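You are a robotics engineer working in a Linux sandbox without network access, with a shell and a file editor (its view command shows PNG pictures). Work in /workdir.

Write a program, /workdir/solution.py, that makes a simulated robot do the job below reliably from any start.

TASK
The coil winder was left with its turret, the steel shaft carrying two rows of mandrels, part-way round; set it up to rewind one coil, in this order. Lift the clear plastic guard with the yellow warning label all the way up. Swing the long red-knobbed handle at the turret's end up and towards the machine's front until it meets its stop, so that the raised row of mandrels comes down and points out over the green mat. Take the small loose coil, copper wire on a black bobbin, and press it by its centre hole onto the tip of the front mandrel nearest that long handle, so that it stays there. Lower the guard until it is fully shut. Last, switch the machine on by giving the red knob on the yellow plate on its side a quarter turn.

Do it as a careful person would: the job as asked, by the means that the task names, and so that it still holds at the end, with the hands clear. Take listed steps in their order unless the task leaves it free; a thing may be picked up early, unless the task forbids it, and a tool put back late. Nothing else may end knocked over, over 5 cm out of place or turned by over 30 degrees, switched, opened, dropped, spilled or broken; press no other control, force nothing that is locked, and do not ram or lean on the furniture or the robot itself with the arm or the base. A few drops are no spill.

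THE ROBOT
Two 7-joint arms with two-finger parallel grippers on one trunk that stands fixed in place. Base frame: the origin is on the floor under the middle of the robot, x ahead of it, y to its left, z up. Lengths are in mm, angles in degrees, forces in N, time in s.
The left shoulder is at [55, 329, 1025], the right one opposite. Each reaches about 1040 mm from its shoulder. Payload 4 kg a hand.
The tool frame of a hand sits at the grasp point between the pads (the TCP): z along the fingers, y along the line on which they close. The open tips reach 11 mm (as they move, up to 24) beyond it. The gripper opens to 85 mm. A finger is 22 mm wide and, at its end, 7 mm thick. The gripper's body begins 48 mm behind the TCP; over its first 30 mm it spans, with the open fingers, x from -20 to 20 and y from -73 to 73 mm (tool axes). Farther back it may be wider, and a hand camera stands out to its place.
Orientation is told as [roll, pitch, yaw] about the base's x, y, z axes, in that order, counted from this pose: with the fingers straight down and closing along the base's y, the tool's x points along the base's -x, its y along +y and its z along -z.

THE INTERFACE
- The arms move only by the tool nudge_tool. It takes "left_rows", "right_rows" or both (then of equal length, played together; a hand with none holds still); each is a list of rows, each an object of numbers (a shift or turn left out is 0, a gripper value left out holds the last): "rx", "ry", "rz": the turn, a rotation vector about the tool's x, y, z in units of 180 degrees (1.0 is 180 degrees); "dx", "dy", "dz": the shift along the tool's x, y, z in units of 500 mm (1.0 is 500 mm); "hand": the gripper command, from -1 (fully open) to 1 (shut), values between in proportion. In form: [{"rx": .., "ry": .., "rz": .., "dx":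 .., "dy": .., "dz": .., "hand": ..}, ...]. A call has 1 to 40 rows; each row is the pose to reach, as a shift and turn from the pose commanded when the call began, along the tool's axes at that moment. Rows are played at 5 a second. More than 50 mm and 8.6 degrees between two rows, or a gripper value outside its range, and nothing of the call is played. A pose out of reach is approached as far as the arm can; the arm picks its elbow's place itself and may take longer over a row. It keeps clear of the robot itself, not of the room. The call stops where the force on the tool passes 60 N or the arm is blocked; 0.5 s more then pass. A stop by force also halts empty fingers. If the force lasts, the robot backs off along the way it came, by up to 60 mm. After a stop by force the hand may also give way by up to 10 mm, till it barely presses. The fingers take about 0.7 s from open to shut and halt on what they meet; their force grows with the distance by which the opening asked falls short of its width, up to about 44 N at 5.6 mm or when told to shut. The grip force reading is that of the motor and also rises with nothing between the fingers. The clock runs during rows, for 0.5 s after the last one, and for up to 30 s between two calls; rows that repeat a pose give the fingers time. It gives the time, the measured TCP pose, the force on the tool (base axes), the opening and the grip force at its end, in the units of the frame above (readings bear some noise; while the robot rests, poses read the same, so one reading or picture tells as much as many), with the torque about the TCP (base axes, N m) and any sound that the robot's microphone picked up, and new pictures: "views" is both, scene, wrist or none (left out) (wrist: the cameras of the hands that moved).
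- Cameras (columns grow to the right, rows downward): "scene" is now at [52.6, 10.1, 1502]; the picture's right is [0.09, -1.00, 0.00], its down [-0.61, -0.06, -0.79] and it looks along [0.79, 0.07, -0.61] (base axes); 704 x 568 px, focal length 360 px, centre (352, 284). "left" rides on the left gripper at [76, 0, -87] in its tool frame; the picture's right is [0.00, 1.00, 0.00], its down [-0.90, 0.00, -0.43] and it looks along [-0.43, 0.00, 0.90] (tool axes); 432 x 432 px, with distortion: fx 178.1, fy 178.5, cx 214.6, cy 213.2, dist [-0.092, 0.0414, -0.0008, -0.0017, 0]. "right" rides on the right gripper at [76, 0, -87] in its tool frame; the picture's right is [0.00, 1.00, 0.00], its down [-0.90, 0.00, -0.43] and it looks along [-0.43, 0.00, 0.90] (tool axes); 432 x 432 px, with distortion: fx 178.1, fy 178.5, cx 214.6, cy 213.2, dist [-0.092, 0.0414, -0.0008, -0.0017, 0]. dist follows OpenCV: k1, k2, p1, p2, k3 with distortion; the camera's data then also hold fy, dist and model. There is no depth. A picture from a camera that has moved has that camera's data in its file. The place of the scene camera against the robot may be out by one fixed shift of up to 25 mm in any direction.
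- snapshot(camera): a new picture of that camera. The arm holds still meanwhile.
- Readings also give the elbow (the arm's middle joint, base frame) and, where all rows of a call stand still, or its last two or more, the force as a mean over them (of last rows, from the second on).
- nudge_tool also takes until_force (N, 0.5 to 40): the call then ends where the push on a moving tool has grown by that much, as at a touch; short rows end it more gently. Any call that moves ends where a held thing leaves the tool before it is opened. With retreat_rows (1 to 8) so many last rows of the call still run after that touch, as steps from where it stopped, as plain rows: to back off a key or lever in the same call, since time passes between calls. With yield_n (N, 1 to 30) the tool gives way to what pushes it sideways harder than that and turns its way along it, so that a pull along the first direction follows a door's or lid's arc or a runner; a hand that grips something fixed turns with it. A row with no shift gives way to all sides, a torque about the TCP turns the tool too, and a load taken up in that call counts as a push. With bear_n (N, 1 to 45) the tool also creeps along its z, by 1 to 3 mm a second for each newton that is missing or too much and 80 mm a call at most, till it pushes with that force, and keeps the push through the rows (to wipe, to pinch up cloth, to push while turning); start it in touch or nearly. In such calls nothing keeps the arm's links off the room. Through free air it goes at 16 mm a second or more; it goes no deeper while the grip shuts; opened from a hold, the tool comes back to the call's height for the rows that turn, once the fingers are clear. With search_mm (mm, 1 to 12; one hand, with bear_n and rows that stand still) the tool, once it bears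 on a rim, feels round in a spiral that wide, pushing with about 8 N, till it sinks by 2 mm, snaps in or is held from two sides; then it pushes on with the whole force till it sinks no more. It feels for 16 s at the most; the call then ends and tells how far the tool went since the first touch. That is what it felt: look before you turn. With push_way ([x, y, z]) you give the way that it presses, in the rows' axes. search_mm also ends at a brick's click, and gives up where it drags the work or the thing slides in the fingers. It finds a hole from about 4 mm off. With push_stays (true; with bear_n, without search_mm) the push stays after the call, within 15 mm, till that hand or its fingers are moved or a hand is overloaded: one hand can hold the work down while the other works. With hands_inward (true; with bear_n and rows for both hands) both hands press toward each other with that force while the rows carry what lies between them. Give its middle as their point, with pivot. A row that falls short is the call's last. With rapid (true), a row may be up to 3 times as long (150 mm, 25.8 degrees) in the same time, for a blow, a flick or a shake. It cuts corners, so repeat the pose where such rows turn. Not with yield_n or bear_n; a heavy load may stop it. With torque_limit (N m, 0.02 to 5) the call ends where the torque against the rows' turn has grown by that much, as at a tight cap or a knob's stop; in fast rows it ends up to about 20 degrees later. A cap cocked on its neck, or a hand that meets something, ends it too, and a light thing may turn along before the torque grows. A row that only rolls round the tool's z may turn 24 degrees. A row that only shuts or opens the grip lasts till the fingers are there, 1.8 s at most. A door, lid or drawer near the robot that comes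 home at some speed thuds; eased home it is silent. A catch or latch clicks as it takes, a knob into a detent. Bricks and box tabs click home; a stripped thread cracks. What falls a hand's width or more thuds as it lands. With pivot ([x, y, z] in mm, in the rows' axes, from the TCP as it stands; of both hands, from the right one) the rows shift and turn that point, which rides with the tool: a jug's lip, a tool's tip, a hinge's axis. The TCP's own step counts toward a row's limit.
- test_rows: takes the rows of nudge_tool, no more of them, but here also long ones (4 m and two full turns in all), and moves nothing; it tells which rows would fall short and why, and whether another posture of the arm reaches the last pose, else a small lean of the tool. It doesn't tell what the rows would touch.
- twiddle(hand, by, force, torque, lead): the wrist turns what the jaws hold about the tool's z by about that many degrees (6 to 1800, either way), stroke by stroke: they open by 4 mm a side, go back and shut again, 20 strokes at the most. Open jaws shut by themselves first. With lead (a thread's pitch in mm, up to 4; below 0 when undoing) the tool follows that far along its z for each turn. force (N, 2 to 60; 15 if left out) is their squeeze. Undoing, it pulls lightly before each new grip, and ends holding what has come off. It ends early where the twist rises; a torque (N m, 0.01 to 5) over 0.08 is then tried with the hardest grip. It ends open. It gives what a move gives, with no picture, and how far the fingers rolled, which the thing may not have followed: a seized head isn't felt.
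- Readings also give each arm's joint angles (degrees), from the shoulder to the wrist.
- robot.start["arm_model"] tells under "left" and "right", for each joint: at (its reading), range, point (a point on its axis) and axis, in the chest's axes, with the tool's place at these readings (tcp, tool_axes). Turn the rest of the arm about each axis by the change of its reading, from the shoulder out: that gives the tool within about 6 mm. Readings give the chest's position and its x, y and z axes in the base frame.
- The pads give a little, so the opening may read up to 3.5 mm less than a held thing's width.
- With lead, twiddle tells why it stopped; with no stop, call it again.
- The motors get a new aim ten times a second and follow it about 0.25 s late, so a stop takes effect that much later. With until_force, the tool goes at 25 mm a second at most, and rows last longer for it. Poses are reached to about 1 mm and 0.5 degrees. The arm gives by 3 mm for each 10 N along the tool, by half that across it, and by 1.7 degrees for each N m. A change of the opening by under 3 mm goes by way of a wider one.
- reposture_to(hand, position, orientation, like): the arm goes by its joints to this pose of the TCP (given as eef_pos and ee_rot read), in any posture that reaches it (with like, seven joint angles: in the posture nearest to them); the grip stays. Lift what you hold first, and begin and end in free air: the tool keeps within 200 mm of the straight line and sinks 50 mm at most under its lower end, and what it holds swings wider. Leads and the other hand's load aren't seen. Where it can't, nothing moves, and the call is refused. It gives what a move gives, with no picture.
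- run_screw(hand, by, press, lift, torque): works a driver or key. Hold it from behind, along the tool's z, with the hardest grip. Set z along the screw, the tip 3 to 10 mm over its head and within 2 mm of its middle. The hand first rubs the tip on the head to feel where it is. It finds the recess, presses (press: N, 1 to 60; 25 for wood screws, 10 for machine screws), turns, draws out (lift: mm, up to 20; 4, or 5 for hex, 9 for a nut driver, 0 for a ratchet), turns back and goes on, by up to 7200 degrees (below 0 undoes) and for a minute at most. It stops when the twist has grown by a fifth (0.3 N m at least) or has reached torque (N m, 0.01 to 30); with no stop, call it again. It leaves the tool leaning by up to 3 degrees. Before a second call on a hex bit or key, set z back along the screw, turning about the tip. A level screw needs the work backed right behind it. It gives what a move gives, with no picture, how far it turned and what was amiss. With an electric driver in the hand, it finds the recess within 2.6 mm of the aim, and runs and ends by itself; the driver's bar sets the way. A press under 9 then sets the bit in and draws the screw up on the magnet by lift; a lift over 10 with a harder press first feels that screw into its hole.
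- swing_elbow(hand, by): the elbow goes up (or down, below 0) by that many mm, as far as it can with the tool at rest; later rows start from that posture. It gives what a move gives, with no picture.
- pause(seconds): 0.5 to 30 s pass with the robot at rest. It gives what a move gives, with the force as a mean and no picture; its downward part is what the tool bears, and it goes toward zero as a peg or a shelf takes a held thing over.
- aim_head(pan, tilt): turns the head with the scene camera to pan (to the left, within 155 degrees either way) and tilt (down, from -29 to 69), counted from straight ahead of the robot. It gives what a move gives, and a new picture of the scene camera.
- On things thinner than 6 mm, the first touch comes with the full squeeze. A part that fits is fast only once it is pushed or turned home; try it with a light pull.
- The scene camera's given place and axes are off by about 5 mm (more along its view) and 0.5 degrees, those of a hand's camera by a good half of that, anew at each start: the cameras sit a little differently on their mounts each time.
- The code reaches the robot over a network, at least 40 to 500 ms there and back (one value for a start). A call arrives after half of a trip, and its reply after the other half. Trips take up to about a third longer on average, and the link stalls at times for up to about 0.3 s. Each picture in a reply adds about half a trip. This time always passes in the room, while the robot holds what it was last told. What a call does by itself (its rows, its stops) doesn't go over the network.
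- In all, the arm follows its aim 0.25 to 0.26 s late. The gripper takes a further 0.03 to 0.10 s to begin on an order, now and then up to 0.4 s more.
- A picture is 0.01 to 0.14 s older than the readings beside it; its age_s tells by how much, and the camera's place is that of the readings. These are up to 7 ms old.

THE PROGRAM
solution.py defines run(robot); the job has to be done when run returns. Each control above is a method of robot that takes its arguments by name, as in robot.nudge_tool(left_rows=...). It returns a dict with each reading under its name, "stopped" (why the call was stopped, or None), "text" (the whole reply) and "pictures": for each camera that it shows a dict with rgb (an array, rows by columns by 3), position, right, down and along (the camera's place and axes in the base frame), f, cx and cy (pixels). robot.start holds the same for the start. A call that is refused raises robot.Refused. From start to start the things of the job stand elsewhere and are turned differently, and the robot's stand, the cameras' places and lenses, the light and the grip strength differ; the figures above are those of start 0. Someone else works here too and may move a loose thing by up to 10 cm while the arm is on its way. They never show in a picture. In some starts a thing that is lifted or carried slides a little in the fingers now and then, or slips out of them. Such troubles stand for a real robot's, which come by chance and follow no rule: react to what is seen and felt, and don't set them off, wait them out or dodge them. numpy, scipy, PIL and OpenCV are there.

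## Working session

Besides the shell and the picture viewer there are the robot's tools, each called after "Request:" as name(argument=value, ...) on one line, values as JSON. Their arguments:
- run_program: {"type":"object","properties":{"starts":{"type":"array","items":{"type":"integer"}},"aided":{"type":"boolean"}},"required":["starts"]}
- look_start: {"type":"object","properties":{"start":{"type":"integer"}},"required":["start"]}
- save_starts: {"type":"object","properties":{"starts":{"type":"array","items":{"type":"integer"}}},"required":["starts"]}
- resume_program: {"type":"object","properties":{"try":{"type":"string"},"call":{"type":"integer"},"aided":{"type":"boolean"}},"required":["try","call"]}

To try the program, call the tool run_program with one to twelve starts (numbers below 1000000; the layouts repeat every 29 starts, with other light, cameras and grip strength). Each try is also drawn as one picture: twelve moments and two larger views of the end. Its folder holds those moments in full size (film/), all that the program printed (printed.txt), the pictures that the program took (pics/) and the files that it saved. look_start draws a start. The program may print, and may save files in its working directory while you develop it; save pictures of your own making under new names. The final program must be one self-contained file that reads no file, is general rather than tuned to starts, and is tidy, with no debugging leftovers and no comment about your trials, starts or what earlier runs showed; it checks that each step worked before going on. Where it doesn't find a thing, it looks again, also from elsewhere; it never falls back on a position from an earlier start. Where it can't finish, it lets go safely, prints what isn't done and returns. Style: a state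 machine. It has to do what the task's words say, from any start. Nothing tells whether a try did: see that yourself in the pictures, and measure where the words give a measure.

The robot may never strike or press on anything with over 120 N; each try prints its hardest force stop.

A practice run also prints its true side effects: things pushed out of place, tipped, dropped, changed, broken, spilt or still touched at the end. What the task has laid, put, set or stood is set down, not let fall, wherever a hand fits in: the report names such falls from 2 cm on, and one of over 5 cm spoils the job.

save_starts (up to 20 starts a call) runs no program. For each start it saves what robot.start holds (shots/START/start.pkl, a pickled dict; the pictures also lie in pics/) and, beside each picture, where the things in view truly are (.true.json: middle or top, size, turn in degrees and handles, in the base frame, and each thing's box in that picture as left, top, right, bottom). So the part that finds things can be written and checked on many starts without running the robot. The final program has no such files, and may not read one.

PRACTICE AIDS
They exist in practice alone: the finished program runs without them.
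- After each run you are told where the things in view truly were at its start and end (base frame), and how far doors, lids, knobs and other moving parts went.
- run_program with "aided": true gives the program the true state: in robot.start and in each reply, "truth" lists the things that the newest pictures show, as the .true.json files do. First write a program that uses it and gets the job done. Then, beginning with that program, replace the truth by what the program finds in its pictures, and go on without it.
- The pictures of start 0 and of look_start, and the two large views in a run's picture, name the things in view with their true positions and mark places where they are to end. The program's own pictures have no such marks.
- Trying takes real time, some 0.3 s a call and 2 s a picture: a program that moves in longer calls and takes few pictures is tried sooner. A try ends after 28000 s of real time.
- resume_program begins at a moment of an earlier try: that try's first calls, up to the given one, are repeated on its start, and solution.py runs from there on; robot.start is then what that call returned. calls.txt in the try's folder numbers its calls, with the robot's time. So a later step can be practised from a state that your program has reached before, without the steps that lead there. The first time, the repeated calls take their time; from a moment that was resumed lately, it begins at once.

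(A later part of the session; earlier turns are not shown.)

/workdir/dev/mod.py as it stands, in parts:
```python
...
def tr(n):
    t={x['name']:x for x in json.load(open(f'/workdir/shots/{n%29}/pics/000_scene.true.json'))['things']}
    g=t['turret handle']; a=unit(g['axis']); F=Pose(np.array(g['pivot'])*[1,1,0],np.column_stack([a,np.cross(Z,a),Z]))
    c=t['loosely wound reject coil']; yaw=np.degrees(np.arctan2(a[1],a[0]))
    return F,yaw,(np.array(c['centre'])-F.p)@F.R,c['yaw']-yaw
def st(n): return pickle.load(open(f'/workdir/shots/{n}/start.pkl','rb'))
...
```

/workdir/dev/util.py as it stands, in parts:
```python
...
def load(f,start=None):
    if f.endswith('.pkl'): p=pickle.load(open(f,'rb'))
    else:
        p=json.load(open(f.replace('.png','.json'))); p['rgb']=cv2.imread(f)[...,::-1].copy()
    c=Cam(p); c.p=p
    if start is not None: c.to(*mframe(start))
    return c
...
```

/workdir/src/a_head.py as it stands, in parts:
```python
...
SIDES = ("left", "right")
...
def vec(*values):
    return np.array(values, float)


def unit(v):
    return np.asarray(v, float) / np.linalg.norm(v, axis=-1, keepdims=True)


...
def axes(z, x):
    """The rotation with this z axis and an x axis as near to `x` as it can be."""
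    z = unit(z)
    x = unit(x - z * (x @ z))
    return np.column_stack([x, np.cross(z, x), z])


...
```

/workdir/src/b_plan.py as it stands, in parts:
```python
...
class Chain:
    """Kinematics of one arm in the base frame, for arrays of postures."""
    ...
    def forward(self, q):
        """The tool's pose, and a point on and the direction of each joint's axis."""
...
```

View /workdir/runs/013_start1/film.png

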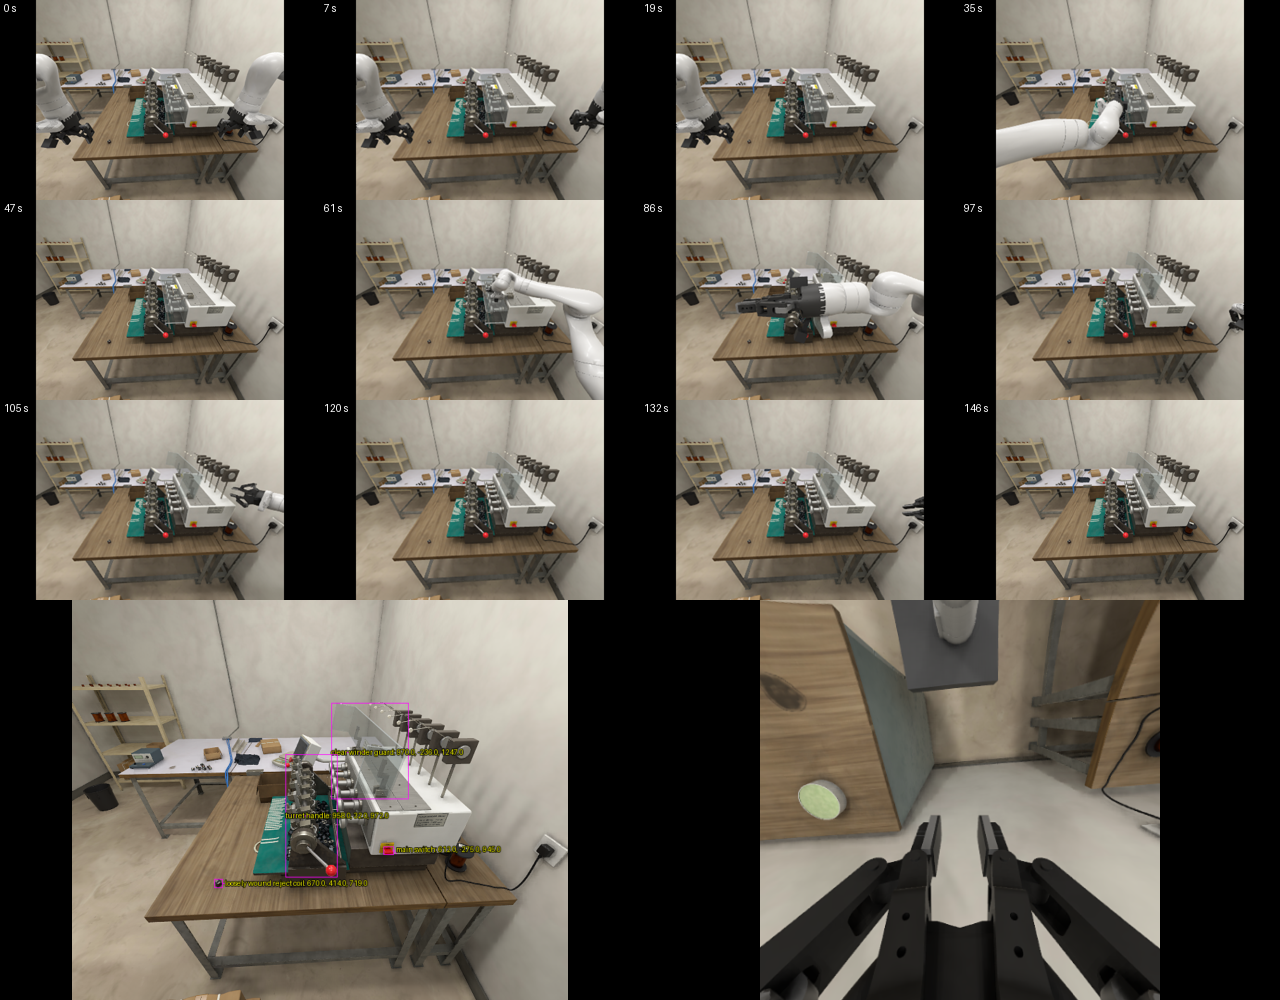

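```bash
cd /workdir && cat > dev/t_rep.py <<'EOF'
exec(open('/workdir/dev/mod.py').read())
import sys
np.set_printoptions(precision=0)
allr=[]
for d in sorted(glob.glob('/workdir/runs/'+sys.argv[1]+'*')):
    n=int(d.split('start')[1]); s=st(n%29); ch={k:Chain(s,k) for k in SIDES}; F=tr(n)[0]
    last=None
    for side,J,want,got,dt in pickle.load(open(d+'/rep.pkl','rb')):
        a=ch[side].forward(J[side])[0]; b=ch[side].forward(want)[0]
        line=np.linspace(J[side],want,30); P=ch[side].forward(line)[0].p
        u=unit(b.p-a.p); off=np.linalg.norm((P-a.p)-np.outer((P-a.p)@u,u),axis=1).max(); sink=min(a.p[2],b.p[2])-P[:,2].min()
        dq=None if got is None else np.abs(got-want).max()
        allr.append((side,J[side],want,got,dt,off,sink))
        if (got is None and not (last is not None and np.allclose(last,want))) or (got is not None and (dq>12 or dt>4.2)):
            print(n,side[0],'REF' if got is None else f'dq{dq:.0f} dt{dt:.1f}','from',J[side],'want',want,'got',got,f'off{off:.0f} sink{sink:.0f}','M',(b.p-F.p)@F.R)
        last=want
print(len(allr)); print(ch['right'].low,ch['right'].high)
pickle.dump(allr,open('/tmp/allr.pkl','wb'))
EOF
python3 dev/t_rep.py 013; grep -A12 -m1 "^--- 35 " runs/013_start1/texts.txt | cut -c1-300
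```

```text
1 r dq0 dt4.6 from [104. -28.  70.  93.  26.  96. 147.] want [ 63. -20.  42.  91.  24.  98. 149.] got [ 63. -21.  42.  90.  25.  98. 148.] off4 sink0 M [-612. -429. 1198.]
1 r dq32 dt2.6 from [-16.  -6. -11.  86.  21. 100. 152.] want [-62.   1. -42.  84.  20. 101. 155.] got [-30.   0. -11.  84.  19. 101. 155.] off3 sink0 M [-657. -550. 1183.]
1 r dq65 dt3.5 from [ -72.   79. -111.  104.   77.   10.   76.] want [ -74.   90. -138.   81.   46.    2.  104.] got [-75.  56. -79.  98.  72. -38.  39.] off47 sink0 M [-368. -735. 1492.]
1 r REF from [ 83. -64.  64. 109.  50.  24.  82.] want [109. -82.  63. 106.  83.  17.  74.] got None off9 sink0 M [-285. -378. 1254.]
1 r REF from [  72.  -18.  104.   94.  -50.   66. -148.] want [ 102.  -48.   99.  106.  -89.   31. -137.] got None off46 sink0 M [-285. -378. 1254.]
10 r dq5 dt4.5 from [ -43.    4.   31.   87.   -2.   89. -106.] want [ -19.   -4.   67.   81.    3.   91. -127.] got [ -24.   -3.   63.   81.    2.   91. -126.] off7 sink0 M [-359. -572. 1197.]
10 r dq57 dt4.5 from [  34.  -92.   34.  131. -117.  -35. -110.] want [  33.  -95.   32.  132. -103.  -25.  -79.] got [   5.  -65.   65.  133.  -79.   32. -106.] off5 sink0 M [-306. -421. 1323.]
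10 r dq62 dt3.6 from [   5.  -65.   65.  133.  -79.   32. -106.] want [ 31. -98.  30. 133. -89. -14. -48.] got [  0. -64.  68. 134. -91.  48. -52.] off27 sink0 M [-357. -446. 1381.]
10 r dq43 dt3.7 from [  0. -64.  68. 134. -91.  48. -52.] want [ 20. -82.  38. 123. -68.   9.  -6.] got [ -3. -58.  61. 123. -91.  52.   6.] off32 sink0 M [-372. -451. 1470.]
10 r dq25 dt3.2 from [ -3. -58.  61. 123. -91.  52.   6.] want [  8. -65.  47. 112. -48.  33.  36.] got [ -7. -49.  60. 112. -73.  57.  55.] off15 sink8 M [-348. -413. 1460.]
10 r dq16 dt2.7 from [ -7. -49.  60. 112. -73.  57.  55.] want [ -3. -49.  55. 102. -27.  56.  78.] got [-12. -39.  62. 102. -43.  65.  92.] off22 sink0 M [-310. -435. 1350.]
10 l dq153 dt10.7 from [ 108.  -15.  -80.   78.  -15.  104. -157.] want [ 120.  -50.  -74.   61.   -4.   67. -152.] got [  98.  -23. -157.   62. -116.  -86.   -8.] off57 sink0 M [-1625.   223.  1355.]
10 l REF from [  98.  -23. -157.   62. -116.  -86.   -8.] want [ 131.  -85.  -67.   44.    7.   31. -148.] got None off231 sink22 M [-1601.   817.  1291.]
10 l dq61 dt5.5 from [  56.    7. -157.   58.  -88.  -47.    9.] want [   8.   37. -162.   54.  -62.   -8.   26.] got [ -52.   19. -129.   53. -124.   36.    6.] off114 sink0 M [-893.   85. 1942.]
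10 l dq5 dt5.2 from [ -52.   19. -129.   53. -124.   36.    6.] want [   3.   43. -139.   70.  -38.    5.  -19.] got [   2.   43. -138.   70.  -44.    5.  -14.] off10 sink0 M [-790.  -64. 1793.]
10 l dq2 dt4.2 from [  47.   13.  116.   82.  -12.  103. -159.] want [  37.   27.   89.   75.   27.   64. -143.] got [  37.   28.   90.   75.   26.   64. -142.] off47 sink0 M [-1118.   655.  1333.]
10 l dq2 dt6.5 from [ 38.  59.  23.  74. -68.  28.  69.] want [ 21.  51.  33.  84. -69.  28.  59.] got [ 20.  51.  31.  84. -66.  27.  58.] off22 sink0 M [-547.  622.  847.]
10 r dq109 dt7.9 from [-11. -50.  45. 105.  36.  78. 114.] want [ -1. -82.  18. 128.  54.  52.  72.] got [-62. -41.  54. 129. 122. -58.  14.] off28 sink0 M [-401. -499. 1262.]
10 r REF from [-62. -41.  54. 129. 122. -58.  14.] want [ 34. -91.  36. 131.  61.  33.  73.] got None off132 sink0 M [-283. -379. 1254.]
10 r dq19 dt2.3 from [-62. -41.  54. 129. 122. -58.  14.] want [-30. -57.  48. 130. 102. -27.  33.] got [-42. -46.  54. 130.  96. -47.  38.] off4 sink0 M [-370. -496. 1376.]
10 r dq35 dt1.9 from [-42. -46.  54. 130.  96. -47.  38.] want [  2. -74.  42. 130.  81.   3.  53.] got [-17. -55.  57. 130.  90. -32.  40.] off22 sink0 M [-327. -491. 1367.]
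10 r dq64 dt2.5 from [-17. -55.  57. 130.  90. -32.  40.] want [ 34. -91.  36. 131.  61.  33.  73.] got [  8. -60.  67. 131. 123. -31.  12.] off25 sink0 M [-283. -379. 1254.]
10 r dq26 dt2.1 from [  14. -119.   92.  126.   27.   65.  163.] want [  27. -117.   88.  128.   28.   71.  147.] got [ 28. -99. 105. 128.  14.  63. 173.] off3 sink0 M [-421. -299.  937.]
10 r dq13 dt3.5 from [ 28. -99. 105. 128.  14.  63. 173.] want [  36. -101.   67.  127.   28.   77.  105.] got [ 32. -91.  77. 127.  22.  71. 118.] off8 sink0 M [-422. -324.  970.]
11 r dq1 dt6.4 from [104. -28.  70.  93.  26.  96. 147.] want [ 63. -20.  42.  91.  24.  98. 149.] got [ 64. -21.  42.  90.  25.  98. 149.] off4 sink0 M [-612. -480. 1198.]
11 r dq21 dt2.9 from [-18.  -6. -12.  86.  22. 100. 152.] want [-62.   1. -42.  84.  20. 101. 155.] got [-42.   0. -22.  84.  19. 101. 156.] off3 sink0 M [-657. -601. 1183.]
11 l dq12 dt3.1 from [ 18.   9.  -5. 109. -49.  -8.  54.] want [ 10.   1.  19. 100. -27.  29.  89.] got [ -2.   1.   7. 100. -26.  29.  88.] off21 sink0 M [-326.  263. 1205.]
11 r dq79 dt7.6 from [ -57.   92. -128.  108.  111.   32.   54.] want [ -52.   75. -157.  133.  152.    6.   61.] got [-107.   44. -131.  132.   85.  -73.  116.] off102 sink0 M [-810. -227. 1450.]
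11 r dq5 dt5.9 from [-107.   44. -131.  132.   85.  -73.  116.] want [ -34.   66. -129.  127.  123.   26.   25.] got [ -37.   64. -127.  127.  128.   23.   19.] off30 sink0 M [-619.  -46. 1298.]
11 r dq21 dt2.4 from [ -93.   40. -117.   88. -150.    5.  -68.] want [-115.   12. -136.   68. -171.    2.  -50.] got [-119.   11. -137.   68. -152.    3.  -71.] off42 sink0 M [-429. -325. 1762.]
11 l dq4 dt5.7 from [ 135.  -15.  -77.   79.  -15.  104. -156.] want [ 113.  -24.  -63.   73.    2.   66. -153.] got [ 110.  -26.  -61.   73.   -3.   67. -150.] off55 sink0 M [-1328.   329.  1368.]
11 r dq1 dt4.9 from [  -3.   14.  116.   82.  -13.  104. -158.] want [  12.    9.  106.   93.   13.   97. -117.] got [  10.   10.  105.   93.   13.   97. -117.] off7 sink0 M [-944. -676. 1151.]
11 l REF from [  43.   48.   87.  112.   27.  105. -149.] want [  33.   71.   43.  141.   69.  113. -155.] got None off51 sink0 M [-644.  353. 1227.]
11 l REF from [  49.   40.   82.   69.   43.  109. -152.] want [  53.   41.   55.   66.   66.  108. -119.] got None off9 sink0 M [-476.  298. 1370.]
11 l REF from [ 46.  31.   7.  49.  84.  45. -95.] want [ 60.  39.  -2.  50. 118.  50. -61.] got None off13 sink0 M [-324. -332. 1463.]
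13 r dq129 dt9.6 from [-142.   98. -147.  113. -129.  -51.  -87.] want [-149.  106. -153.  119. -137.  -17.  -70.] got [-174.   30.  -58.  119.  -98.  112. -140.] off18 sink0 M [-415. -457. 1412.]
13 r dq124 dt2.7 from [-174.   30.  -58.  119.  -98.  112. -140.] want [-149.   68. -151.  104. -140.   -7.  -42.] got [-165.  -10.  -37.  103. -134.  116. -144.] off136 sink0 M [-351. -324. 1594.]
13 r dq4 dt7.7 from [-165.  -10.  -37.  103. -134.  116. -144.] want [-150.   29. -149.   88. -142.    2.  -15.] got [-150.   29. -149.   88. -138.    3.  -18.] off191 sink0 M [-278.  -52. 1686.]
13 r REF from [ -4. -60.  48.  98.  36.  80. 123.] want [  39. -101.   27.  115.   53.   55.   89.] got None off31 sink0 M [-282. -380. 1254.]
13 r REF from [ -0. -54.  60.  98.  19.  72. 139.] want [ 21. -87.  52. 116.  17.  37. 124.] got None off22 sink0 M [-282. -380. 1254.]
13 r REF from [ -3. -50.  65.  99.   7.  71. 151.] want [ 15. -78.  63. 116. -10.  37. 150.] got None off12 sink0 M [-282. -380. 1254.]
15 r dq1 dt6.0 from [ -70.   25. -102.   90.   25.   95.  150.] want [-53.  23. -71.  89.  20.  96. 106.] got [-53.  23. -69.  88.  19.  96. 106.] off2 sink0 M [-575. -504. 1079.]
15 r dq48 dt4.8 from [ 75.  52. 112.  69.  44.   7. -59.] want [ 77.  54. 110.  72.  81. -28. -28.] got [74. 31. 65. 71. 69.  6. 20.] off33 sink0 M [-216. -119. 1428.]
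15 r dq2 dt4.2 from [74. 31. 65. 71. 69.  6. 20.] want [ 80.  57. 110.  75. 113. -63.   7.] got [ 80.  56. 109.  75. 115. -62.   7.] off76 sink0 M [-285. -149. 1184.]
15 l dq1 dt4.7 from [ -56.   13.  113.   82.  -13.  103. -158.] want [ -38.   23.   81.   94.    8.   61. -120.] got [ -38.   23.   80.   94.    9.   62. -120.] off32 sink0 M [-1099.   609.  1120.]
15 r dq27 dt2.9 from [  6. -34.  40.  88.  37.  87. 134.] want [-13. -51.  11.  94.  57.  70. 108.] got [-37. -46.  18.  94.  30.  53. 129.] off21 sink0 M [-915. -782. 1450.]
15 r REF from [-53.  26. -68. 105.  71.  -6.  78.] want [-65.  48. -84. 110.  54. -23.  79.] got None off13 sink0 M [-285. -380. 1254.]
15 l dq28 dt2.1 from [ 54.  71.   8. 102.  83.  83.   0.] want [ 52.  80.  30. 101.  76.  82. -17.] got [ 33.  75.   3. 100.  91. 108. -20.] off10 sink0 M [-369.  223.  926.]
2 r dq1 dt5.2 from [104. -28.  70.  93.  26.  96. 147.] want [ 63. -20.  42.  91.  24.  98. 149.] got [ 63. -20.  42.  90.  25.  98. 149.] off4 sink0 M [-562. -479. 1199.]
2 r dq24 dt2.6 from [-18.  -6. -12.  86.  21. 100. 153.] want [-62.   1. -42.  84.  20. 101. 155.] got [-38.   0. -18.  84.  19. 101. 156.] off3 sink0 M [-607. -600. 1183.]
2 l dq12 dt3.0 from [ 26.   4. -13. 111. -64. -15.  43.] want [ 19.  -2.  18. 102. -37.  25.  81.] got [  7.  -2.   6. 101. -38.  25.  82.] off29 sink0 M [-285.  154. 1247.]
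2 l dq5 dt4.5 from [ 134.  -16.  -77.   79.  -16.  104. -155.] want [ 127.  -26.  -48.   97.   21.   94. -137.] got [ 121.  -29.  -48.   97.   18.   92. -131.] off55 sink10 M [-1035.   173.  1223.]
2 r REF from [-105.   35. -120.  112.   19.   30.   55.] want [-77.  58. -97. 114.  59. -13.  80.] got None off31 sink0 M [-282. -379. 1254.]
2 r dq42 dt2.3 from [-57.  38. -99.  73.  62.  92.  66.] want [ -69.   55. -144.   70.   78.   93.   41.] got [ -91.   37. -116.   69.   36.   67.   60.] off25 sink0 M [-350. -583. 1355.]
2 r dq107 dt6.6 from [ -91.   37. -116.   69.   36.   67.   60.] want [ -65.   64. -144.   82.   80.   61.   62.] got [-97.  18. -81.  81. 124. -45. -30.] off18 sink0 M [-289. -489. 1419.]
2 r REF from [-97.  18. -81.  81. 124. -45. -30.] want [ -61.   74. -143.   94.   83.   29.   83.] got None off62 sink0 M [-330. -407. 1492.]
2 r dq19 dt2.1 from [-92.   2. -92.  73.  96. -43. -25.] want [ -84.   31. -106.   87.   99.  -17.    1.] got [-90.  18. -92.  86.  85. -36.   0.] off17 sink0 M [-297. -355. 1541.]
2 r dq50 dt2.0 from [-90.  18. -92.  86.  85. -36.   0.] want [ -71.   62. -120.  101.  105.   12.   27.] got [-84.  26. -84. 100.  77. -38.  24.] off7 sink0 M [-276. -389. 1408.]
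2 r dq67 dt2.7 from [-84.  26. -84. 100.  77. -38.  24.] want [ -58.   92. -133.  115.  111.   40.   52.] got [-78.  46. -86. 114.  72. -27.  61.] off55 sink0 M [-282. -379. 1254.]
5 r dq1 dt5.7 from [ -70.   25. -102.   90.   25.   95.  150.] want [-53.  24. -73.  89.  21.  97. 112.] got [-54.  24. -74.  89.  22.  98. 111.] off2 sink0 M [-530. -501. 1081.]
5 l dq1 dt4.4 from [  28.   13.  -44.  124. -103.  -57.  -10.] want [ 34. -31.  -9. 128. -66. -96. -25.] got [ 34. -31.  -9. 128. -66. -95. -25.] off112 sink0 M [-618.  324. 1494.]
5 l REF from [106. -56. -34. 105.  -4.  75. -78.] want [ 96. -74. -15. 118.   6.  61. -45.] got None off16 sink0 M [-898.   89. 1287.]
5 l dq2 dt4.7 from [ 46. -17.  67.  83.  16. 104. 159.] want [ 26.  -4.  48. 101.   2.  74. 123.] got [ 28.  -4.  50. 101.   2.  75. 122.] off11 sink0 M [-527.  326. 1093.]
5 l dq5 dt6.3 from [ -4.  42. -23. 131. -39. -33.  32.] want [-45.  24. -45. 133. -71.   2.  52.] got [-45.  24. -46. 133. -66.   2.  47.] off26 sink0 M [-419.  158.  894.]
5 l dq2 dt6.3 from [-22.  54. -52. 130. -55. -52.  57.] want [ -8.  40. -47. 141. -80. -43.  66.] got [ -9.  40. -49. 141. -80. -45.  65.] off8 sink1 M [-507.  115.  792.]
5 l dq1 dt5.5 from [-30.  64. -47.  50.   7.  65.  93.] want [-32.  45. -20.  75. -16.  34.  78.] got [-32.  46. -20.  74. -16.  34.  78.] off8 sink0 M [-139.  341.  932.]
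5 l dq1 dt9.6 from [ -15.   48.  -40.  130.  130.   42. -132.] want [ -18.   37.  -31.  132.   97.   53. -138.] got [ -18.   36.  -30.  132.   97.   52. -138.] off20 sink0 M [-432.  339.  840.]
5 l REF from [ 135.  -15.  -77.   79.  -15.  104. -156.] want [  98.  -36.  -39.   41.   13.   93. -168.] got None off134 sink0 M [-1051.   193.  1603.]
5 l REF from [ 110.  -30.  -43.  115.   53.   84. -126.] want [  95.  -40.  -26.  133.   86.   72. -108.] got None off18 sink0 M [-722.  -30. 1363.]
5 l dq1 dt6.1 from [ -11.   45.  -34.  130.  133.   39. -138.] want [  -6.   50.  -40.  137.  109.   60. -129.] got [  -6.   50.  -40.  138.  110.   60. -129.] off6 sink0 M [-446.  186.  768.]
5 l dq1 dt6.5 from [  -2.   57.  -57.  135.  116.   68. -140.] want [ -20.   35.  -33.  131.  117.   44. -121.] got [ -20.   36.  -33.  132.  117.   45. -121.] off20 sink0 M [-359.  281.  855.]
5 l dq3 dt7.3 from [ -23.   56.  -54.  130.  125.   53. -123.] want [-32.  39. -48. 140.  86.  78. -99.] got [-30.  37. -46. 140.  86.  76. -98.] off39 sink0 M [-549.  414.  886.]
5 l dq3 dt5.2 from [-16.  57.  -4.  51. 145. -70. -67.] want [-55.  57. -38.  90. 106. -32. -43.] got [-53.  56. -34.  90. 104. -35. -42.] off22 sink0 M [-159.  334.  938.]
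5 l dq4 dt9.6 from [ -33.   78.  -80.  130.  122.   80. -103.] want [  -3.   63.  -80.  129.   80.   87. -119.] got [  -3.   60.  -78.  129.   79.   83. -118.] off19 sink2 M [-531.   54.  813.]
5 l dq2 dt10.3 from [ -24.   56.  -56.  130.  124.   54. -121.] want [ -32.   46.  -13.  118.   90.   67. -130.] got [ -30.   46.  -12.  118.   90.   66. -131.] off78 sink14 M [-546.  597.  862.]
5 l dq3 dt7.2 from [ -11.   46.  -34.  130.  132.   38. -137.] want [ -44.   60.  -67.  136.   88.   75. -101.] got [ -43.   58.  -64.  136.   88.   72. -101.] off34 sink6 M [-546.  313.  769.]
5 l dq3 dt6.0 from [  -8.   69.  -72.  135.  116.   84. -131.] want [ -38.   81.  -86.  137.  106.   96. -147.] got [ -38.   79.  -83.  137.  106.   93. -148.] off12 sink0 M [-456.  219.  768.]
5 l dq1 dt6.5 from [ -30.   68.  -70.  130.  122.   69. -111.] want [ -36.   52.  -55.  131.  106.   54. -103.] got [ -36.   51.  -54.  131.  106.   53. -103.] off7 sink3 M [-415.  261.  778.]
5 l dq3 dt4.4 from [-16.  57.  -6.  52. 146. -68. -67.] want [-53.  52. -32.  90. 124. -39. -62.] got [-51.  51. -29.  90. 121. -41. -60.] off14 sink1 M [-210.  310.  918.]
5 l dq2 dt5.9 from [ -28.   63.  -64.  130.  123.   63. -114.] want [-45.  57. -56. 131. 132.  36. -90.] got [-46.  58. -58. 131. 130.  37. -88.] off6 sink0 M [-368.  189.  781.]
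5 l dq1 dt5.9 from [-62.  50. -48. 132. 138.   9. -62.] want [-78.  65. -67. 134. 128.  41. -78.] got [-78.  66. -68. 134. 127.  42. -77.] off11 sink1 M [-424.  365.  785.]
5 l dq1 dt5.6 from [-78.  66. -68. 134. 127.  42. -77.] want [-63.  75. -79. 133. 111.  47. -37.] got [-62.  74. -78. 133. 112.  46. -38.] off10 sink1 M [-412.  190.  787.]
5 l dq0 dt6.5 from [-62.  74. -78. 133. 112.  46. -38.] want [-70.  79. -81. 136. 124.  64. -78.] got [-70.  79. -81. 136. 124.  64. -78.] off4 sink4 M [-406.  307.  785.]
5 l dq4 dt4.3 from [-70.  79. -81. 136. 124.  64. -78.] want [ -63.   87. -116.  110.   99.   66.  -50.] got [ -64.   84. -113.  110.   98.   62.  -50.] off22 sink0 M [-259.  254.  991.]
5 l dq9 dt4.7 from [-67.  92. -93. 113. 117.  70. -50.] want [ -88.  106. -123.  126.  101.   62.  -82.] got [ -91.  100. -116.  126.  100.   53.  -83.] off17 sink0 M [-369.  362.  977.]
5 l dq158 dt8.8 from [ -91.  100. -116.  126.  100.   53.  -83.] want [-108.  120. -154.  140.   85.   55. -114.] got [ -94.   26.   -0.  140.  100. -103. -113.] off22 sink0 M [-556.  405. 1152.]
5 l dq3 dt9.6 from [ -94.   26.   -0.  140.  100. -103. -113.] want [ -71.  105. -122.  135.  105.   74. -105.] got [ -72.  103. -120.  135.  104.   71. -105.] off106 sink29 M [-389.  223.  922.]
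5 l dq1 dt7.1 from [-34.  88. -88. 130. 124.  91. -97.] want [-52.  75. -77. 131. 115.  58. -62.] got [-52.  74. -76. 131. 115.  57. -63.] off4 sink0 M [-389.  188.  768.]
5 l dq0 dt6.5 from [-70.  62. -64. 131. 106.  24. -26.] want [-80.  71. -73. 134. 123.  47. -71.] got [-80.  71. -73. 134. 123.  48. -71.] off7 sink7 M [-423.  367.  785.]
5 l dq4 dt7.0 from [-80.  71. -73. 134. 123.  48. -71.] want [-79.  85. -94. 108. 103.  57. -35.] got [-79.  83. -91. 108. 102.  53. -36.] off7 sink0 M [-302.  436.  849.]
5 l dq1 dt6.8 from [-36.  82. -83. 130. 123.  84. -99.] want [-55.  76. -78. 130. 112.  58. -59.] got [-55.  74. -77. 130. 113.  57. -60.] off4 sink0 M [-395.  207.  766.]
5 l dq2 dt6.8 from [-74.  69. -73. 130. 101.  33. -18.] want [-54.  75. -77. 130. 112.  58. -60.] got [-54.  73. -76. 130. 112.  56. -60.] off6 sink0 M [-396.  202.  765.]
5 l dq1 dt6.7 from [ -33.   78.  -80.  130.  122.   81. -103.] want [-44.  71. -84. 125. 106.  60. -66.] got [-44.  70. -83. 125. 106.  59. -67.] off4 sink0 M [-360.  123.  820.]
5 l dq3 dt5.6 from [-55.  62. -85. 121.  90.  36. -30.] want [-44.  74. -86. 125. 107.  63. -64.] got [-44.  72. -85. 126. 107.  61. -64.] off3 sink0 M [-362.  122.  819.]
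5 l dq4 dt6.3 from [-33.  84. -86. 130. 123.  88. -99.] want [ -15.   91.  -98.  137.   97.  100. -132.] got [ -15.   88.  -95.  137.   97.   96. -132.] off16 sink0 M [-538.   38.  760.]
5 l dq3 dt4.8 from [ -10.   82.  -84.  136.  117.  100. -125.] want [ -30.   87.  -94.  136.  121.  102. -130.] got [ -30.   85.  -92.  136.  120.   99. -131.] off4 sink0 M [-384.  122.  817.]
5 l dq4 dt6.4 from [-37.  33. -38. 117. 128. -12. -76.] want [-43.  33.  -0. 128. 101.   1. -98.] got [-46.  33.  -4. 128.  98.   3. -95.] off53 sink0 M [-530.  495.  788.]
5 l dq1 dt9.7 from [ -21.   52.  -49.  130.  127.   48. -126.] want [ -49.   49.  -50.  126.  102.   48. -134.] got [ -48.   49.  -49.  126.  102.   47. -134.] off21 sink0 M [-419.  376.  782.]
5 l dq3 dt9.8 from [-33.  85. -86. 130. 123.  89. -99.] want [-35.  66. -63. 123. 112.  88. -60.] got [-34.  64. -60. 123. 111.  84. -62.] off16 sink11 M [-364.  332.  795.]
5 l dq59 dt4.6 from [-136.  -40.   -1.  116. -108.   24.   98.] want [-147.  -53.   -7.  109. -118.   10.   67.] got [-90. -43. -17. 108. -72. -49.  51.] off12 sink0 M [-906.  381. 1639.]
5 l dq42 dt4.0 from [-90. -43. -17. 108. -72. -49.  51.] want [-133.  -70.  -35.  117. -107.   54.   67.] got [-107.  -46.  -56.  117. -126.   12.  105.] off56 sink0 M [-386.  398. 1341.]
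5 l dq3 dt5.0 from [-107.  -46.  -56.  117. -126.   12.  105.] want [-119.  -88.  -64.  125.  -96.   98.   67.] got [-118.  -86.  -66.  126.  -95.   94.   68.] off130 sink0 M [-395.  109.  856.]
5 l dq3 dt9.8 from [-122.  -99.  -75.  130. -120.   94.   65.] want [-137. -101.  -44.  141.  -97.   87.   42.] got [-136.  -99.  -47.  141.  -97.   84.   43.] off26 sink0 M [-453.  358.  934.]
5 l dq47 dt3.7 from [ -2.  58. -92. 101. -87.   9. -57.] want [ -24.   72. -127.   83. -100.   23.  -62.] got [ -35.   40.  -79.   82. -124.   66.  -88.] off69 sink0 M [-361.   -7. 1620.]
5 l dq38 dt2.6 from [ -35.   40.  -79.   82. -124.   66.  -88.] want [  -3.   49. -126.   63.  -82.   26.  -96.] got [ -15.   28.  -88.   63. -118.   56. -106.] off55 sink0 M [-599. -131. 1790.]
5 l dq2 dt9.9 from [ -19.   50.  -45.  130.  128.   44. -128.] want [ -28.   40.  -47.  133.   92.   40. -100.] got [ -27.   39.  -45.  133.   92.   38. -100.] off12 sink0 M [-455.  223.  798.]
5 l dq36 dt1.4 from [-50.  75. -14.  89. -91. -78. -74.] want [-24.  42. -26.  61. -54. -49. -81.] got [-49.  75. -14.  88. -90. -78. -74.] off158 sink0 M [ -66.  539. 1322.]
780
[-175. -126. -175.    2. -175. -117. -175.] [175. 126. 175. 145. 175. 117. 175.]
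--- 35 reposture_to {'hand': 'right', 'position': [582.3335122723943, -700.7860928634866, 1491.5256672011703], 'orientation': [142.57028186528171, 24.485786705979727, -55.216211082211146], 'like': [-73.64957109194624, 89
time: 82.5
left_eef_pos: [267.9, 538.6, 1194.8]
left_ee_rot: [-0.1, -0.2, 45.0]
left_force: [0.5, -1.2, 0.6]
left_wrist_torque: [0.23, 0.04, -0.01]
left_width: 85.4
left_gripper_force: 0.0
left_joint angles: [47.8, 14.2, 117.5, 82.8, -13.0, 103.5, -157.7]
left_elbow: [145.3, 256.6, 1431.4]
right_eef_pos: [687.4, -456.4, 1313.7]
right_ee_rot: [116.7, 31.7, -49.4]
right_force: [-16.9, 1.3, 5.1]
```

```bash
cd /workdir && cat > dev/t_rep2.py <<'EOF'
exec(open('/workdir/dev/mod.py').read())
np.set_printoptions(precision=0)
s=st(0); ch={k:Chain(s,k) for k in SIDES}
A=pickle.load(open('/tmp/allr.pkl','rb'))
def feat(side,q):
    t,P,D=ch[side].forward(q); m=vec(1,1 if side=='left' else -1,1)
    return P[3]*m,P[5]*m,t.p*m
print({k:ch[k].points[:2] for k in SIDES}, ch['left'].axes[:2])
ok=[];bad=[]
for side,a,want,got,dt,off,sink in A:
    e,w,t=feat(side,want)
    if got is None: print('REF',side[0],'elbow',e,'wrist',w,'tcp',t,'from e',feat(side,a)[0]); continue
    if np.abs(got-want).max()>12: print('DEV',side[0],'elbow',e,'->',feat(side,got)[0],'wrist',w,'tcp',t,'q6',want[5].round()); bad.append(e)
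    else: ok.append(e)
ok=np.array(ok); bad=np.array(bad)
im=np.full((700,1400,3),255,np.uint8)
for E,c in ((ok,(0,160,0)),(bad,(0,0,255))):
    for e in E:
        cv2.circle(im,(int(350+(e[1]-329)*.7),int(350-(e[0]-55)*.7)),3,c,-1)
        cv2.circle(im,(int(1050+(e[1]-329)*.7),int(350-(e[2]-1025)*.7)),3,c,-1)
cv2.imwrite('/tmp/el.png',im)
EOF
python3 dev/t_rep2.py | uniq
```

```text
{'left': array([[  60.,  330.,  897.],
       [  55.,  328., 1025.]]), 'right': array([[  60., -330.,  897.],
       [  65., -329., 1025.]])} [[ 0.  0. -1.]
 [-1. -0.  0.]]
DEV r elbow [  56.  339. 1446.] -> [  59.  336. 1446.] wrist [ 354.  436. 1476.] tcp [ 293.  516. 1183.] q6 101.0
DEV r elbow [ 162.  738. 1032.] -> [ 137.  667. 1265.] wrist [ 369.  725. 1268.] tcp [ 582.  701. 1492.] q6 2.0
REF r elbow [ 204.  720. 1092.] wrist [ 421.  532. 1221.] tcp [ 665.  344. 1254.] from e [  26.  705. 1214.]
REF r elbow [ 136.  629. 1311.] wrist [ 421.  532. 1221.] tcp [ 665.  344. 1254.] from e [  34.  450. 1428.]
DEV r elbow [-289.  563.  992.] -> [-317.  371. 1209.] wrist [ -64.  558. 1211.] tcp [ 217.  623. 1323.] q6 -25.0
DEV r elbow [-293.  552.  967.] -> [-317.  341. 1213.] wrist [ -81.  549. 1199.] tcp [ 163.  605. 1381.] q6 -14.0
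DEV r elbow [-329.  477. 1089.] -> [-293.  321. 1254.] wrist [ -89.  559. 1275.] tcp [ 149.  597. 1469.] q6 9.0
DEV r elbow [-315.  393. 1206.] -> [-251.  300. 1307.] wrist [ -93.  570. 1341.] tcp [ 192.  588. 1460.] q6 33.0
DEV r elbow [-252.  321. 1307.] -> [-194.  284. 1357.] wrist [ -98.  579. 1399.] tcp [ 204.  630. 1350.] q6 56.0
DEV l elbow [ 230.  608. 1291.] -> [  99.  494. 1411.] wrist [  34.  801. 1443.] tcp [-261.  765. 1355.] q6 67.0
REF l elbow [ 343.  640. 1056.] wrist [ 332.  939. 1153.] tcp [ 176. 1168. 1291.] from e [  99.  494. 1411.]
DEV l elbow [ 312.  314. 1362.] -> [ 129.  443. 1425.] wrist [ 223.  251. 1657.] tcp [ 159.  150. 1942.] q6 -8.0
DEV r elbow [-357.  332. 1085.] -> [ -76.   97. 1348.] wrist [-132.  402. 1293.] tcp [  94.  612. 1262.] q6 52.0
REF r elbow [-285.  571. 1021.] wrist [ -43.  571. 1221.] tcp [ 263.  609. 1254.] from e [ -76.   97. 1348.]
DEV r elbow [-250.  162. 1255.] -> [-169.  135. 1320.] wrist [-112.  443. 1287.] tcp [ 118.  631. 1376.] q6 -27.0
DEV r elbow [-343.  353. 1143.] -> [-268.  238. 1272.] wrist [ -93.  499. 1264.] tcp [ 152.  658. 1367.] q6 3.0
DEV r elbow [-285.  571. 1021.] -> [-297.  387. 1240.] wrist [ -43.  571. 1221.] tcp [ 263.  609. 1254.] q6 33.0
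DEV r elbow [-272.  509.  837.] -> [-303.  536.  966.] wrist [-14. 656. 941.] tcp [222. 456. 937.] q6 71.0
DEV r elbow [-270.  581.  950.] -> [-291.  562. 1024.] wrist [  -3.  670. 1090.] tcp [203. 473. 970.] q6 77.0
DEV r elbow [  56.  339. 1446.] -> [  57.  335. 1446.] wrist [ 354.  436. 1476.] tcp [ 293.  516. 1183.] q6 101.0
DEV l elbow [  69.  334. 1446.] -> [  68.  336. 1446.] wrist [ 376.  376. 1388.] tcp [ 624.  347. 1205.] q6 29.0
DEV r elbow [ 297.  659. 1138.] -> [ -38.  600. 1332.] wrist [ 201.  400. 1288.] tcp [ 139.  143. 1450.] q6 6.0
DEV r elbow [  11.  396. 1438.] -> [   9.  389. 1439.] wrist [ 269.  314. 1597.] tcp [ 520.  241. 1762.] q6 2.0
REF l elbow [ 398.  117. 1158.] wrist [317. 327. 938.] tcp [ 306.  437. 1228.] from e [ 299.  125. 1304.]
REF l elbow [ 236.  112. 1339.] wrist [ 549.   85. 1323.] tcp [ 474.  382. 1370.] from e [ 249.  131. 1344.]
REF l elbow [ 199.  102. 1350.] wrist [ 345. -177. 1354.] tcp [ 626. -248. 1463.] from e [ 215.  177. 1385.]
DEV r elbow [-297.  523.  913.] -> [-146.  342. 1392.] wrist [-166.  583. 1192.] tcp [  43.  643. 1412.] q6 -17.0
DEV r elbow [-283.  512. 1189.] -> [ 134.  304. 1438.] wrist [ -62.  548. 1410.] tcp [ 183.  594. 1594.] q6 -7.0
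REF r elbow [-255.  597.  944.] wrist [-114.  643. 1221.] tcp [ 191.  682. 1254.] from e [-303.  312. 1238.]
REF r elbow [-329.  491. 1049.] wrist [-114.  643. 1221.] tcp [ 191.  682. 1254.] from e [-277.  336. 1277.]
REF r elbow [-334.  443. 1119.] wrist [-114.  643. 1221.] tcp [ 191.  682. 1254.] from e [-258.  320. 1301.]
DEV r elbow [ 148.   -4. 1266.] -> [ 127.  120. 1383.] wrist [ 429.   34. 1402.] tcp [ 733.  -15. 1428.] q6 -28.0
DEV r elbow [-257.  264. 1293.] -> [-185.  154. 1319.] wrist [ -62.  362. 1519.] tcp [  35.  648. 1450.] q6 70.0
REF r elbow [ 180.  615. 1310.] wrist [ 421.  434. 1221.] tcp [ 665.  246. 1254.] from e [ 158.  476. 1407.]
DEV l elbow [ 319.    6. 1093.] -> [ 406.  115. 1131.] wrist [430. 109. 817.] tcp [581. 357. 926.] q6 82.0
DEV r elbow [  56.  339. 1446.] -> [  57.  335. 1446.] wrist [ 354.  436. 1476.] tcp [ 293.  516. 1183.] q6 101.0
DEV l elbow [  47.  341. 1445.] -> [  47.  337. 1445.] wrist [ 356.  324. 1394.] tcp [ 615.  238. 1247.] q6 25.0
REF r elbow [ 128.  676. 1255.] wrist [ 375.  484. 1221.] tcp [ 618.  295. 1254.] from e [ -15.  557. 1371.]
DEV r elbow [ 164.  656. 1271.] -> [  39.  581. 1363.] wrist [ 301.  547. 1532.] tcp [ 549.  499. 1355.] q6 93.0
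DEV r elbow [ 203.  680. 1211.] -> [  35.  451. 1427.] wrist [ 335.  540. 1460.] tcp [ 611.  405. 1419.] q6 61.0
REF r elbow [ 241.  690. 1146.] wrist [ 357.  521. 1384.] tcp [ 570.  324. 1492.] from e [  35.  451. 1427.]
DEV r elbow [  70.  544. 1387.] -> [  47.  453. 1427.] wrist [ 359.  441. 1452.] tcp [ 603.  272. 1541.] q6 -17.0
DEV r elbow [ 165.  682. 1230.] -> [  69.  510. 1405.] wrist [ 374.  476. 1342.] tcp [ 623.  305. 1408.] q6 12.0
DEV r elbow [ 266.  697. 1017.] -> [ 112.  626. 1319.] wrist [ 375.  484. 1221.] tcp [ 618.  295. 1254.] q6 40.0
REF l elbow [ 105.  731. 1143.] wrist [   6.  524. 1358.] tcp [   1.  223. 1287.] from e [ 164.  663. 1260.]
REF l elbow [ 100.  578. 1362.] wrist [ -31.  610. 1646.] tcp [-151.  327. 1603.] from e [ 150.  405. 1429.]
REF l elbow [  87.  599. 1348.] wrist [ -43.  315. 1311.] tcp [ 177.  104. 1363.] from e [ 142.  530. 1386.]
DEV l elbow [-72. 672. 817.] -> [  42.  513. 1403.] wrist [  43.  588. 1097.] tcp [ 344.  539. 1152.] q6 55.0
DEV l elbow [ 338.  143. 1279.] -> [  52.   44. 1333.] wrist [ 145.  319. 1453.] tcp [  -6.  515. 1639.] q6 10.0
DEV l elbow [ 327.   36. 1163.] -> [ 142.   36. 1314.] wrist [ 306.  304. 1327.] tcp [ 514.  532. 1341.] q6 54.0
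DEV l elbow [ 417.  510. 1158.] -> [ 270.  490. 1353.] wrist [ 500.  276. 1352.] tcp [ 539.  128. 1620.] q6 23.0
DEV l elbow [ 375.  361. 1303.] -> [ 240.  391. 1400.] wrist [ 382.  137. 1523.] tcp [ 301.    3. 1790.] q6 26.0
DEV l elbow [ 315.  450. 1338.] -> [ 322.  641. 1135.] wrist [ 625.  448. 1284.] tcp [ 834.  673. 1322.] q6 -49.0
```

View /tmp/el.png

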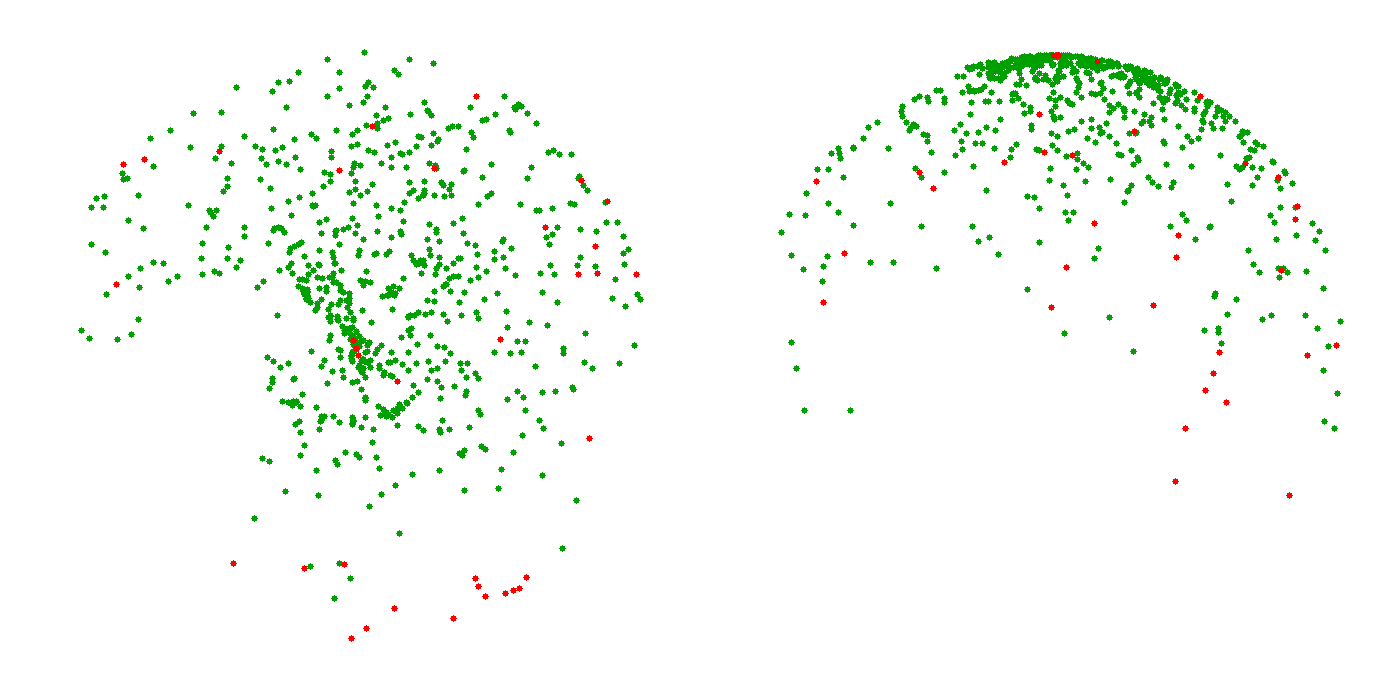

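```bash
cd /workdir && cat > dev/t_rep3.py <<'EOF'
exec(open('/workdir/dev/mod.py').read())
s=st(0); ch={k:Chain(s,k) for k in SIDES}
A=pickle.load(open('/tmp/allr.pkl','rb'))
def feat(side,q):
    t,P,D=ch[side].forward(q); m=vec(1,1 if side=='left' else -1,1)
    sh,e,w=P[1]*m,P[3]*m,P[5]*m
    u=unit(w-sh); r=e-sh-u*((e-sh)@u); up=unit(Z-u*u[2]); 
    return np.degrees(np.arctan2(r@np.cross(up,u),r@up)), e[2]-w[2], e[2], w[2], t.p[2]
im=np.full((700,1400,3),255,np.uint8)
for side,a,want,got,dt,off,sink in A:
    f=feat(side,want)
    c=(255,0,0) if got is None else (0,0,255) if np.abs(got-want).max()>12 else (0,200,255) if dt>4.5 else (0,160,0)
    P=lambda f:((int(350+f[0]*2),int(350-f[1]*.7)),(int(1050+f[0]*2),int(350-(f[3]-1200)*.6)))
    for p in P(f): cv2.circle(im,p,3,c,-1)
    if c==(0,0,255):
        for p,p2 in zip(P(f),P(feat(side,got))): cv2.line(im,p,p2,c,1)
for x in (-180,-90,0,90,180):
    for o in (350,1050): cv2.line(im,(o+2*x,0),(o+2*x,700),(200,200,200),1)
cv2.line(im,(0,350),(1400,350),(200,200,200),1)
cv2.imwrite('/tmp/el.png',im)
EOF
python3 dev/t_rep3.py
```

```text
(no output)
```

View /tmp/el.png

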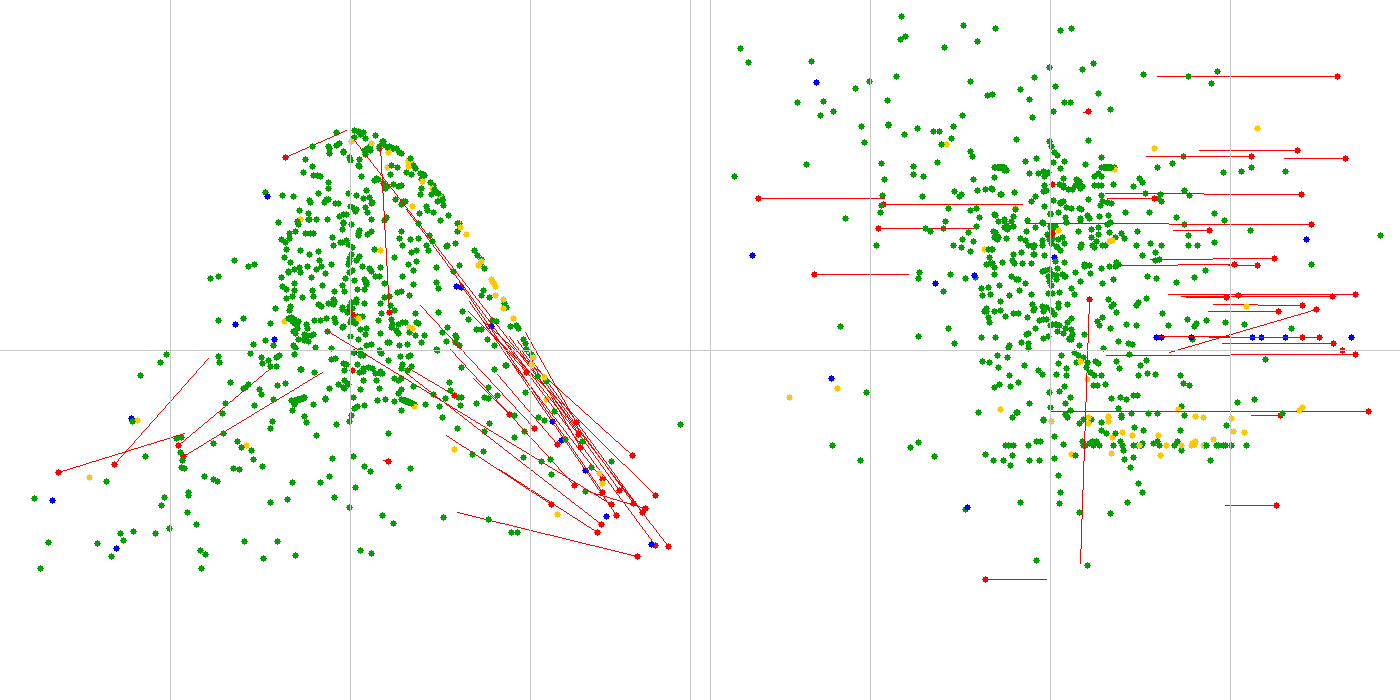

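```bash
cd /workdir && grep -il -E "refus|blocked" runs/0{04,05,06,07,08,09,10,11}*/printed.txt; grep -h -i -E "refus|blocked" runs/0{04,05,06,07,08,09,10,11}*/printed.txt | cut -c1-260; grep -h -E "STOP|REFUSED" runs/013*/log.txt | grep -v "nudge_tool" | sed -E 's/^[0-9]+ //; s/\[[^]]*\]//g' | sort | uniq -c | cut -c1-250; grep -h -E "STOP" runs/013*/log.txt | grep "nudge_tool" | sed -E 's/.*STOP//' | cut -c1-200 | sed -E 's/[0-9]+/N/g'| sort | uniq -c; for d in runs/013*; do stat -c '%y %n' $d/log.txt; done; stat -c '%y %n' solution.py
```

```text
runs/006_start0/printed.txt
runs/007_start0/printed.txt
runs/008_start0/printed.txt
self refused it found no way there; nothing moved
reposture_to was refused: it found no way there; nothing moved
[151.5] -10 l p [-227.6  149.8  941.9] z [0.73, -0.68, -0.01] F [-1.3  2.7  0.2] T [0.03, 0.04, -0.01] w 26.0 44.0 q [-54.0, 102.0, -83.0, 115.0, 18.0, -19.0, -4.0] stopped in row 11 (left hand): the arm was blocked; the commanded pose is now the measured one 
[160.5] -18 l p [-225.7  149.6  941.8] z [0.75, -0.66, -0.01] F [-1.   2.8 -0.1] T [0.0, 0.01, 0.0] w 26.0 44.0 q [-53.0, 101.0, -82.0, 115.0, 18.0, -22.0, -4.0] stopped in row 15 (left hand): the arm was blocked; the commanded pose is now the measured one ['s
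[170.7] -24 l p [-219.8  129.4  941.4] z [0.75, -0.66, 0.02] F [2.7 1.7 0.2] T [-0.04, 0.02, 0.0] w 26.0 43.6 q [-50.0, 103.0, -83.0, 115.0, 18.0, -25.0, -4.0] stopped in row 18 (left hand): the arm was blocked (hand on something outside); the commanded pose i
     37 reposture_to REFUSED it found no way there; nothing moved 
      1 t82 rep right p dq65 want got  STOP stopped (right hand): the arm was blocked (hand on something outside); the commanded pose is now the measured one
      1 t896 rep left p dq36 want got  STOP stopped (left hand): the held thing left the tool; the commanded pose is now the measured one
      1  stopped in row N (left hand): it sank and bears again, or is held from two sides; the commanded pose is now the measured one | heard: click | stopped in row N (left hand): it sank and bears again, or
      4  stopped in row N (left hand): it sank and bears again, or is held from two sides; the commanded pose is now the measured one | stopped in row N (left hand): it sank and bears again, or is held from t
      2  stopped in row N (left hand): the arm was blocked (hand on something outside); the commanded pose is now the measured one guard=N.N handle=N.N coil=[-N.N, N.N, N.N],-N.N,N switch=N.N
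      2  stopped in row N (left hand): the force on the tool changed by as much as was asked; the commanded pose now lies on the row's line, as far along as the tool got guard=N.N handle=-N.N coil=[-N.N,
      1  stopped in row N (left hand): the force on the tool changed by as much as was asked; the commanded pose now lies on the row's line, as far along as the tool got guard=N.N handle=-N.N coil=[-N.N, 
      1  stopped in row N (left hand): the force on the tool changed by as much as was asked; the commanded pose now lies on the row's line, as far along as the tool got guard=N.N handle=N.N coil=[-N.N, 
      1  stopped in row N (left hand): the force on the tool changed by as much as was asked; the commanded pose now lies on the row's line, as far along as the tool got guard=N.N handle=N.N coil=[-N.N, N
      1  stopped in row N (right hand): the held thing left the tool; the commanded pose is now the measured one guard=N.N handle=N.N coil=[-N.N, N.N, N.N],N.N,N switch=N.N
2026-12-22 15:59:17.572140728 +0000 runs/013_start1/log.txt
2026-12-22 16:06:28.604576617 +0000 runs/013_start10/log.txt
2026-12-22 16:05:35.014294906 +0000 runs/013_start11/log.txt
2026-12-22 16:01:59.596716237 +0000 runs/013_start13/log.txt
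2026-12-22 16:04:35.058038852 +0000 runs/013_start15/log.txt
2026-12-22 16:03:53.883197501 +0000 runs/013_start2/log.txt
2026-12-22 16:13:58.035115944 +0000 runs/013_start5/log.txt
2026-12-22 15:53:30.292195157 +0000 solution.py
```

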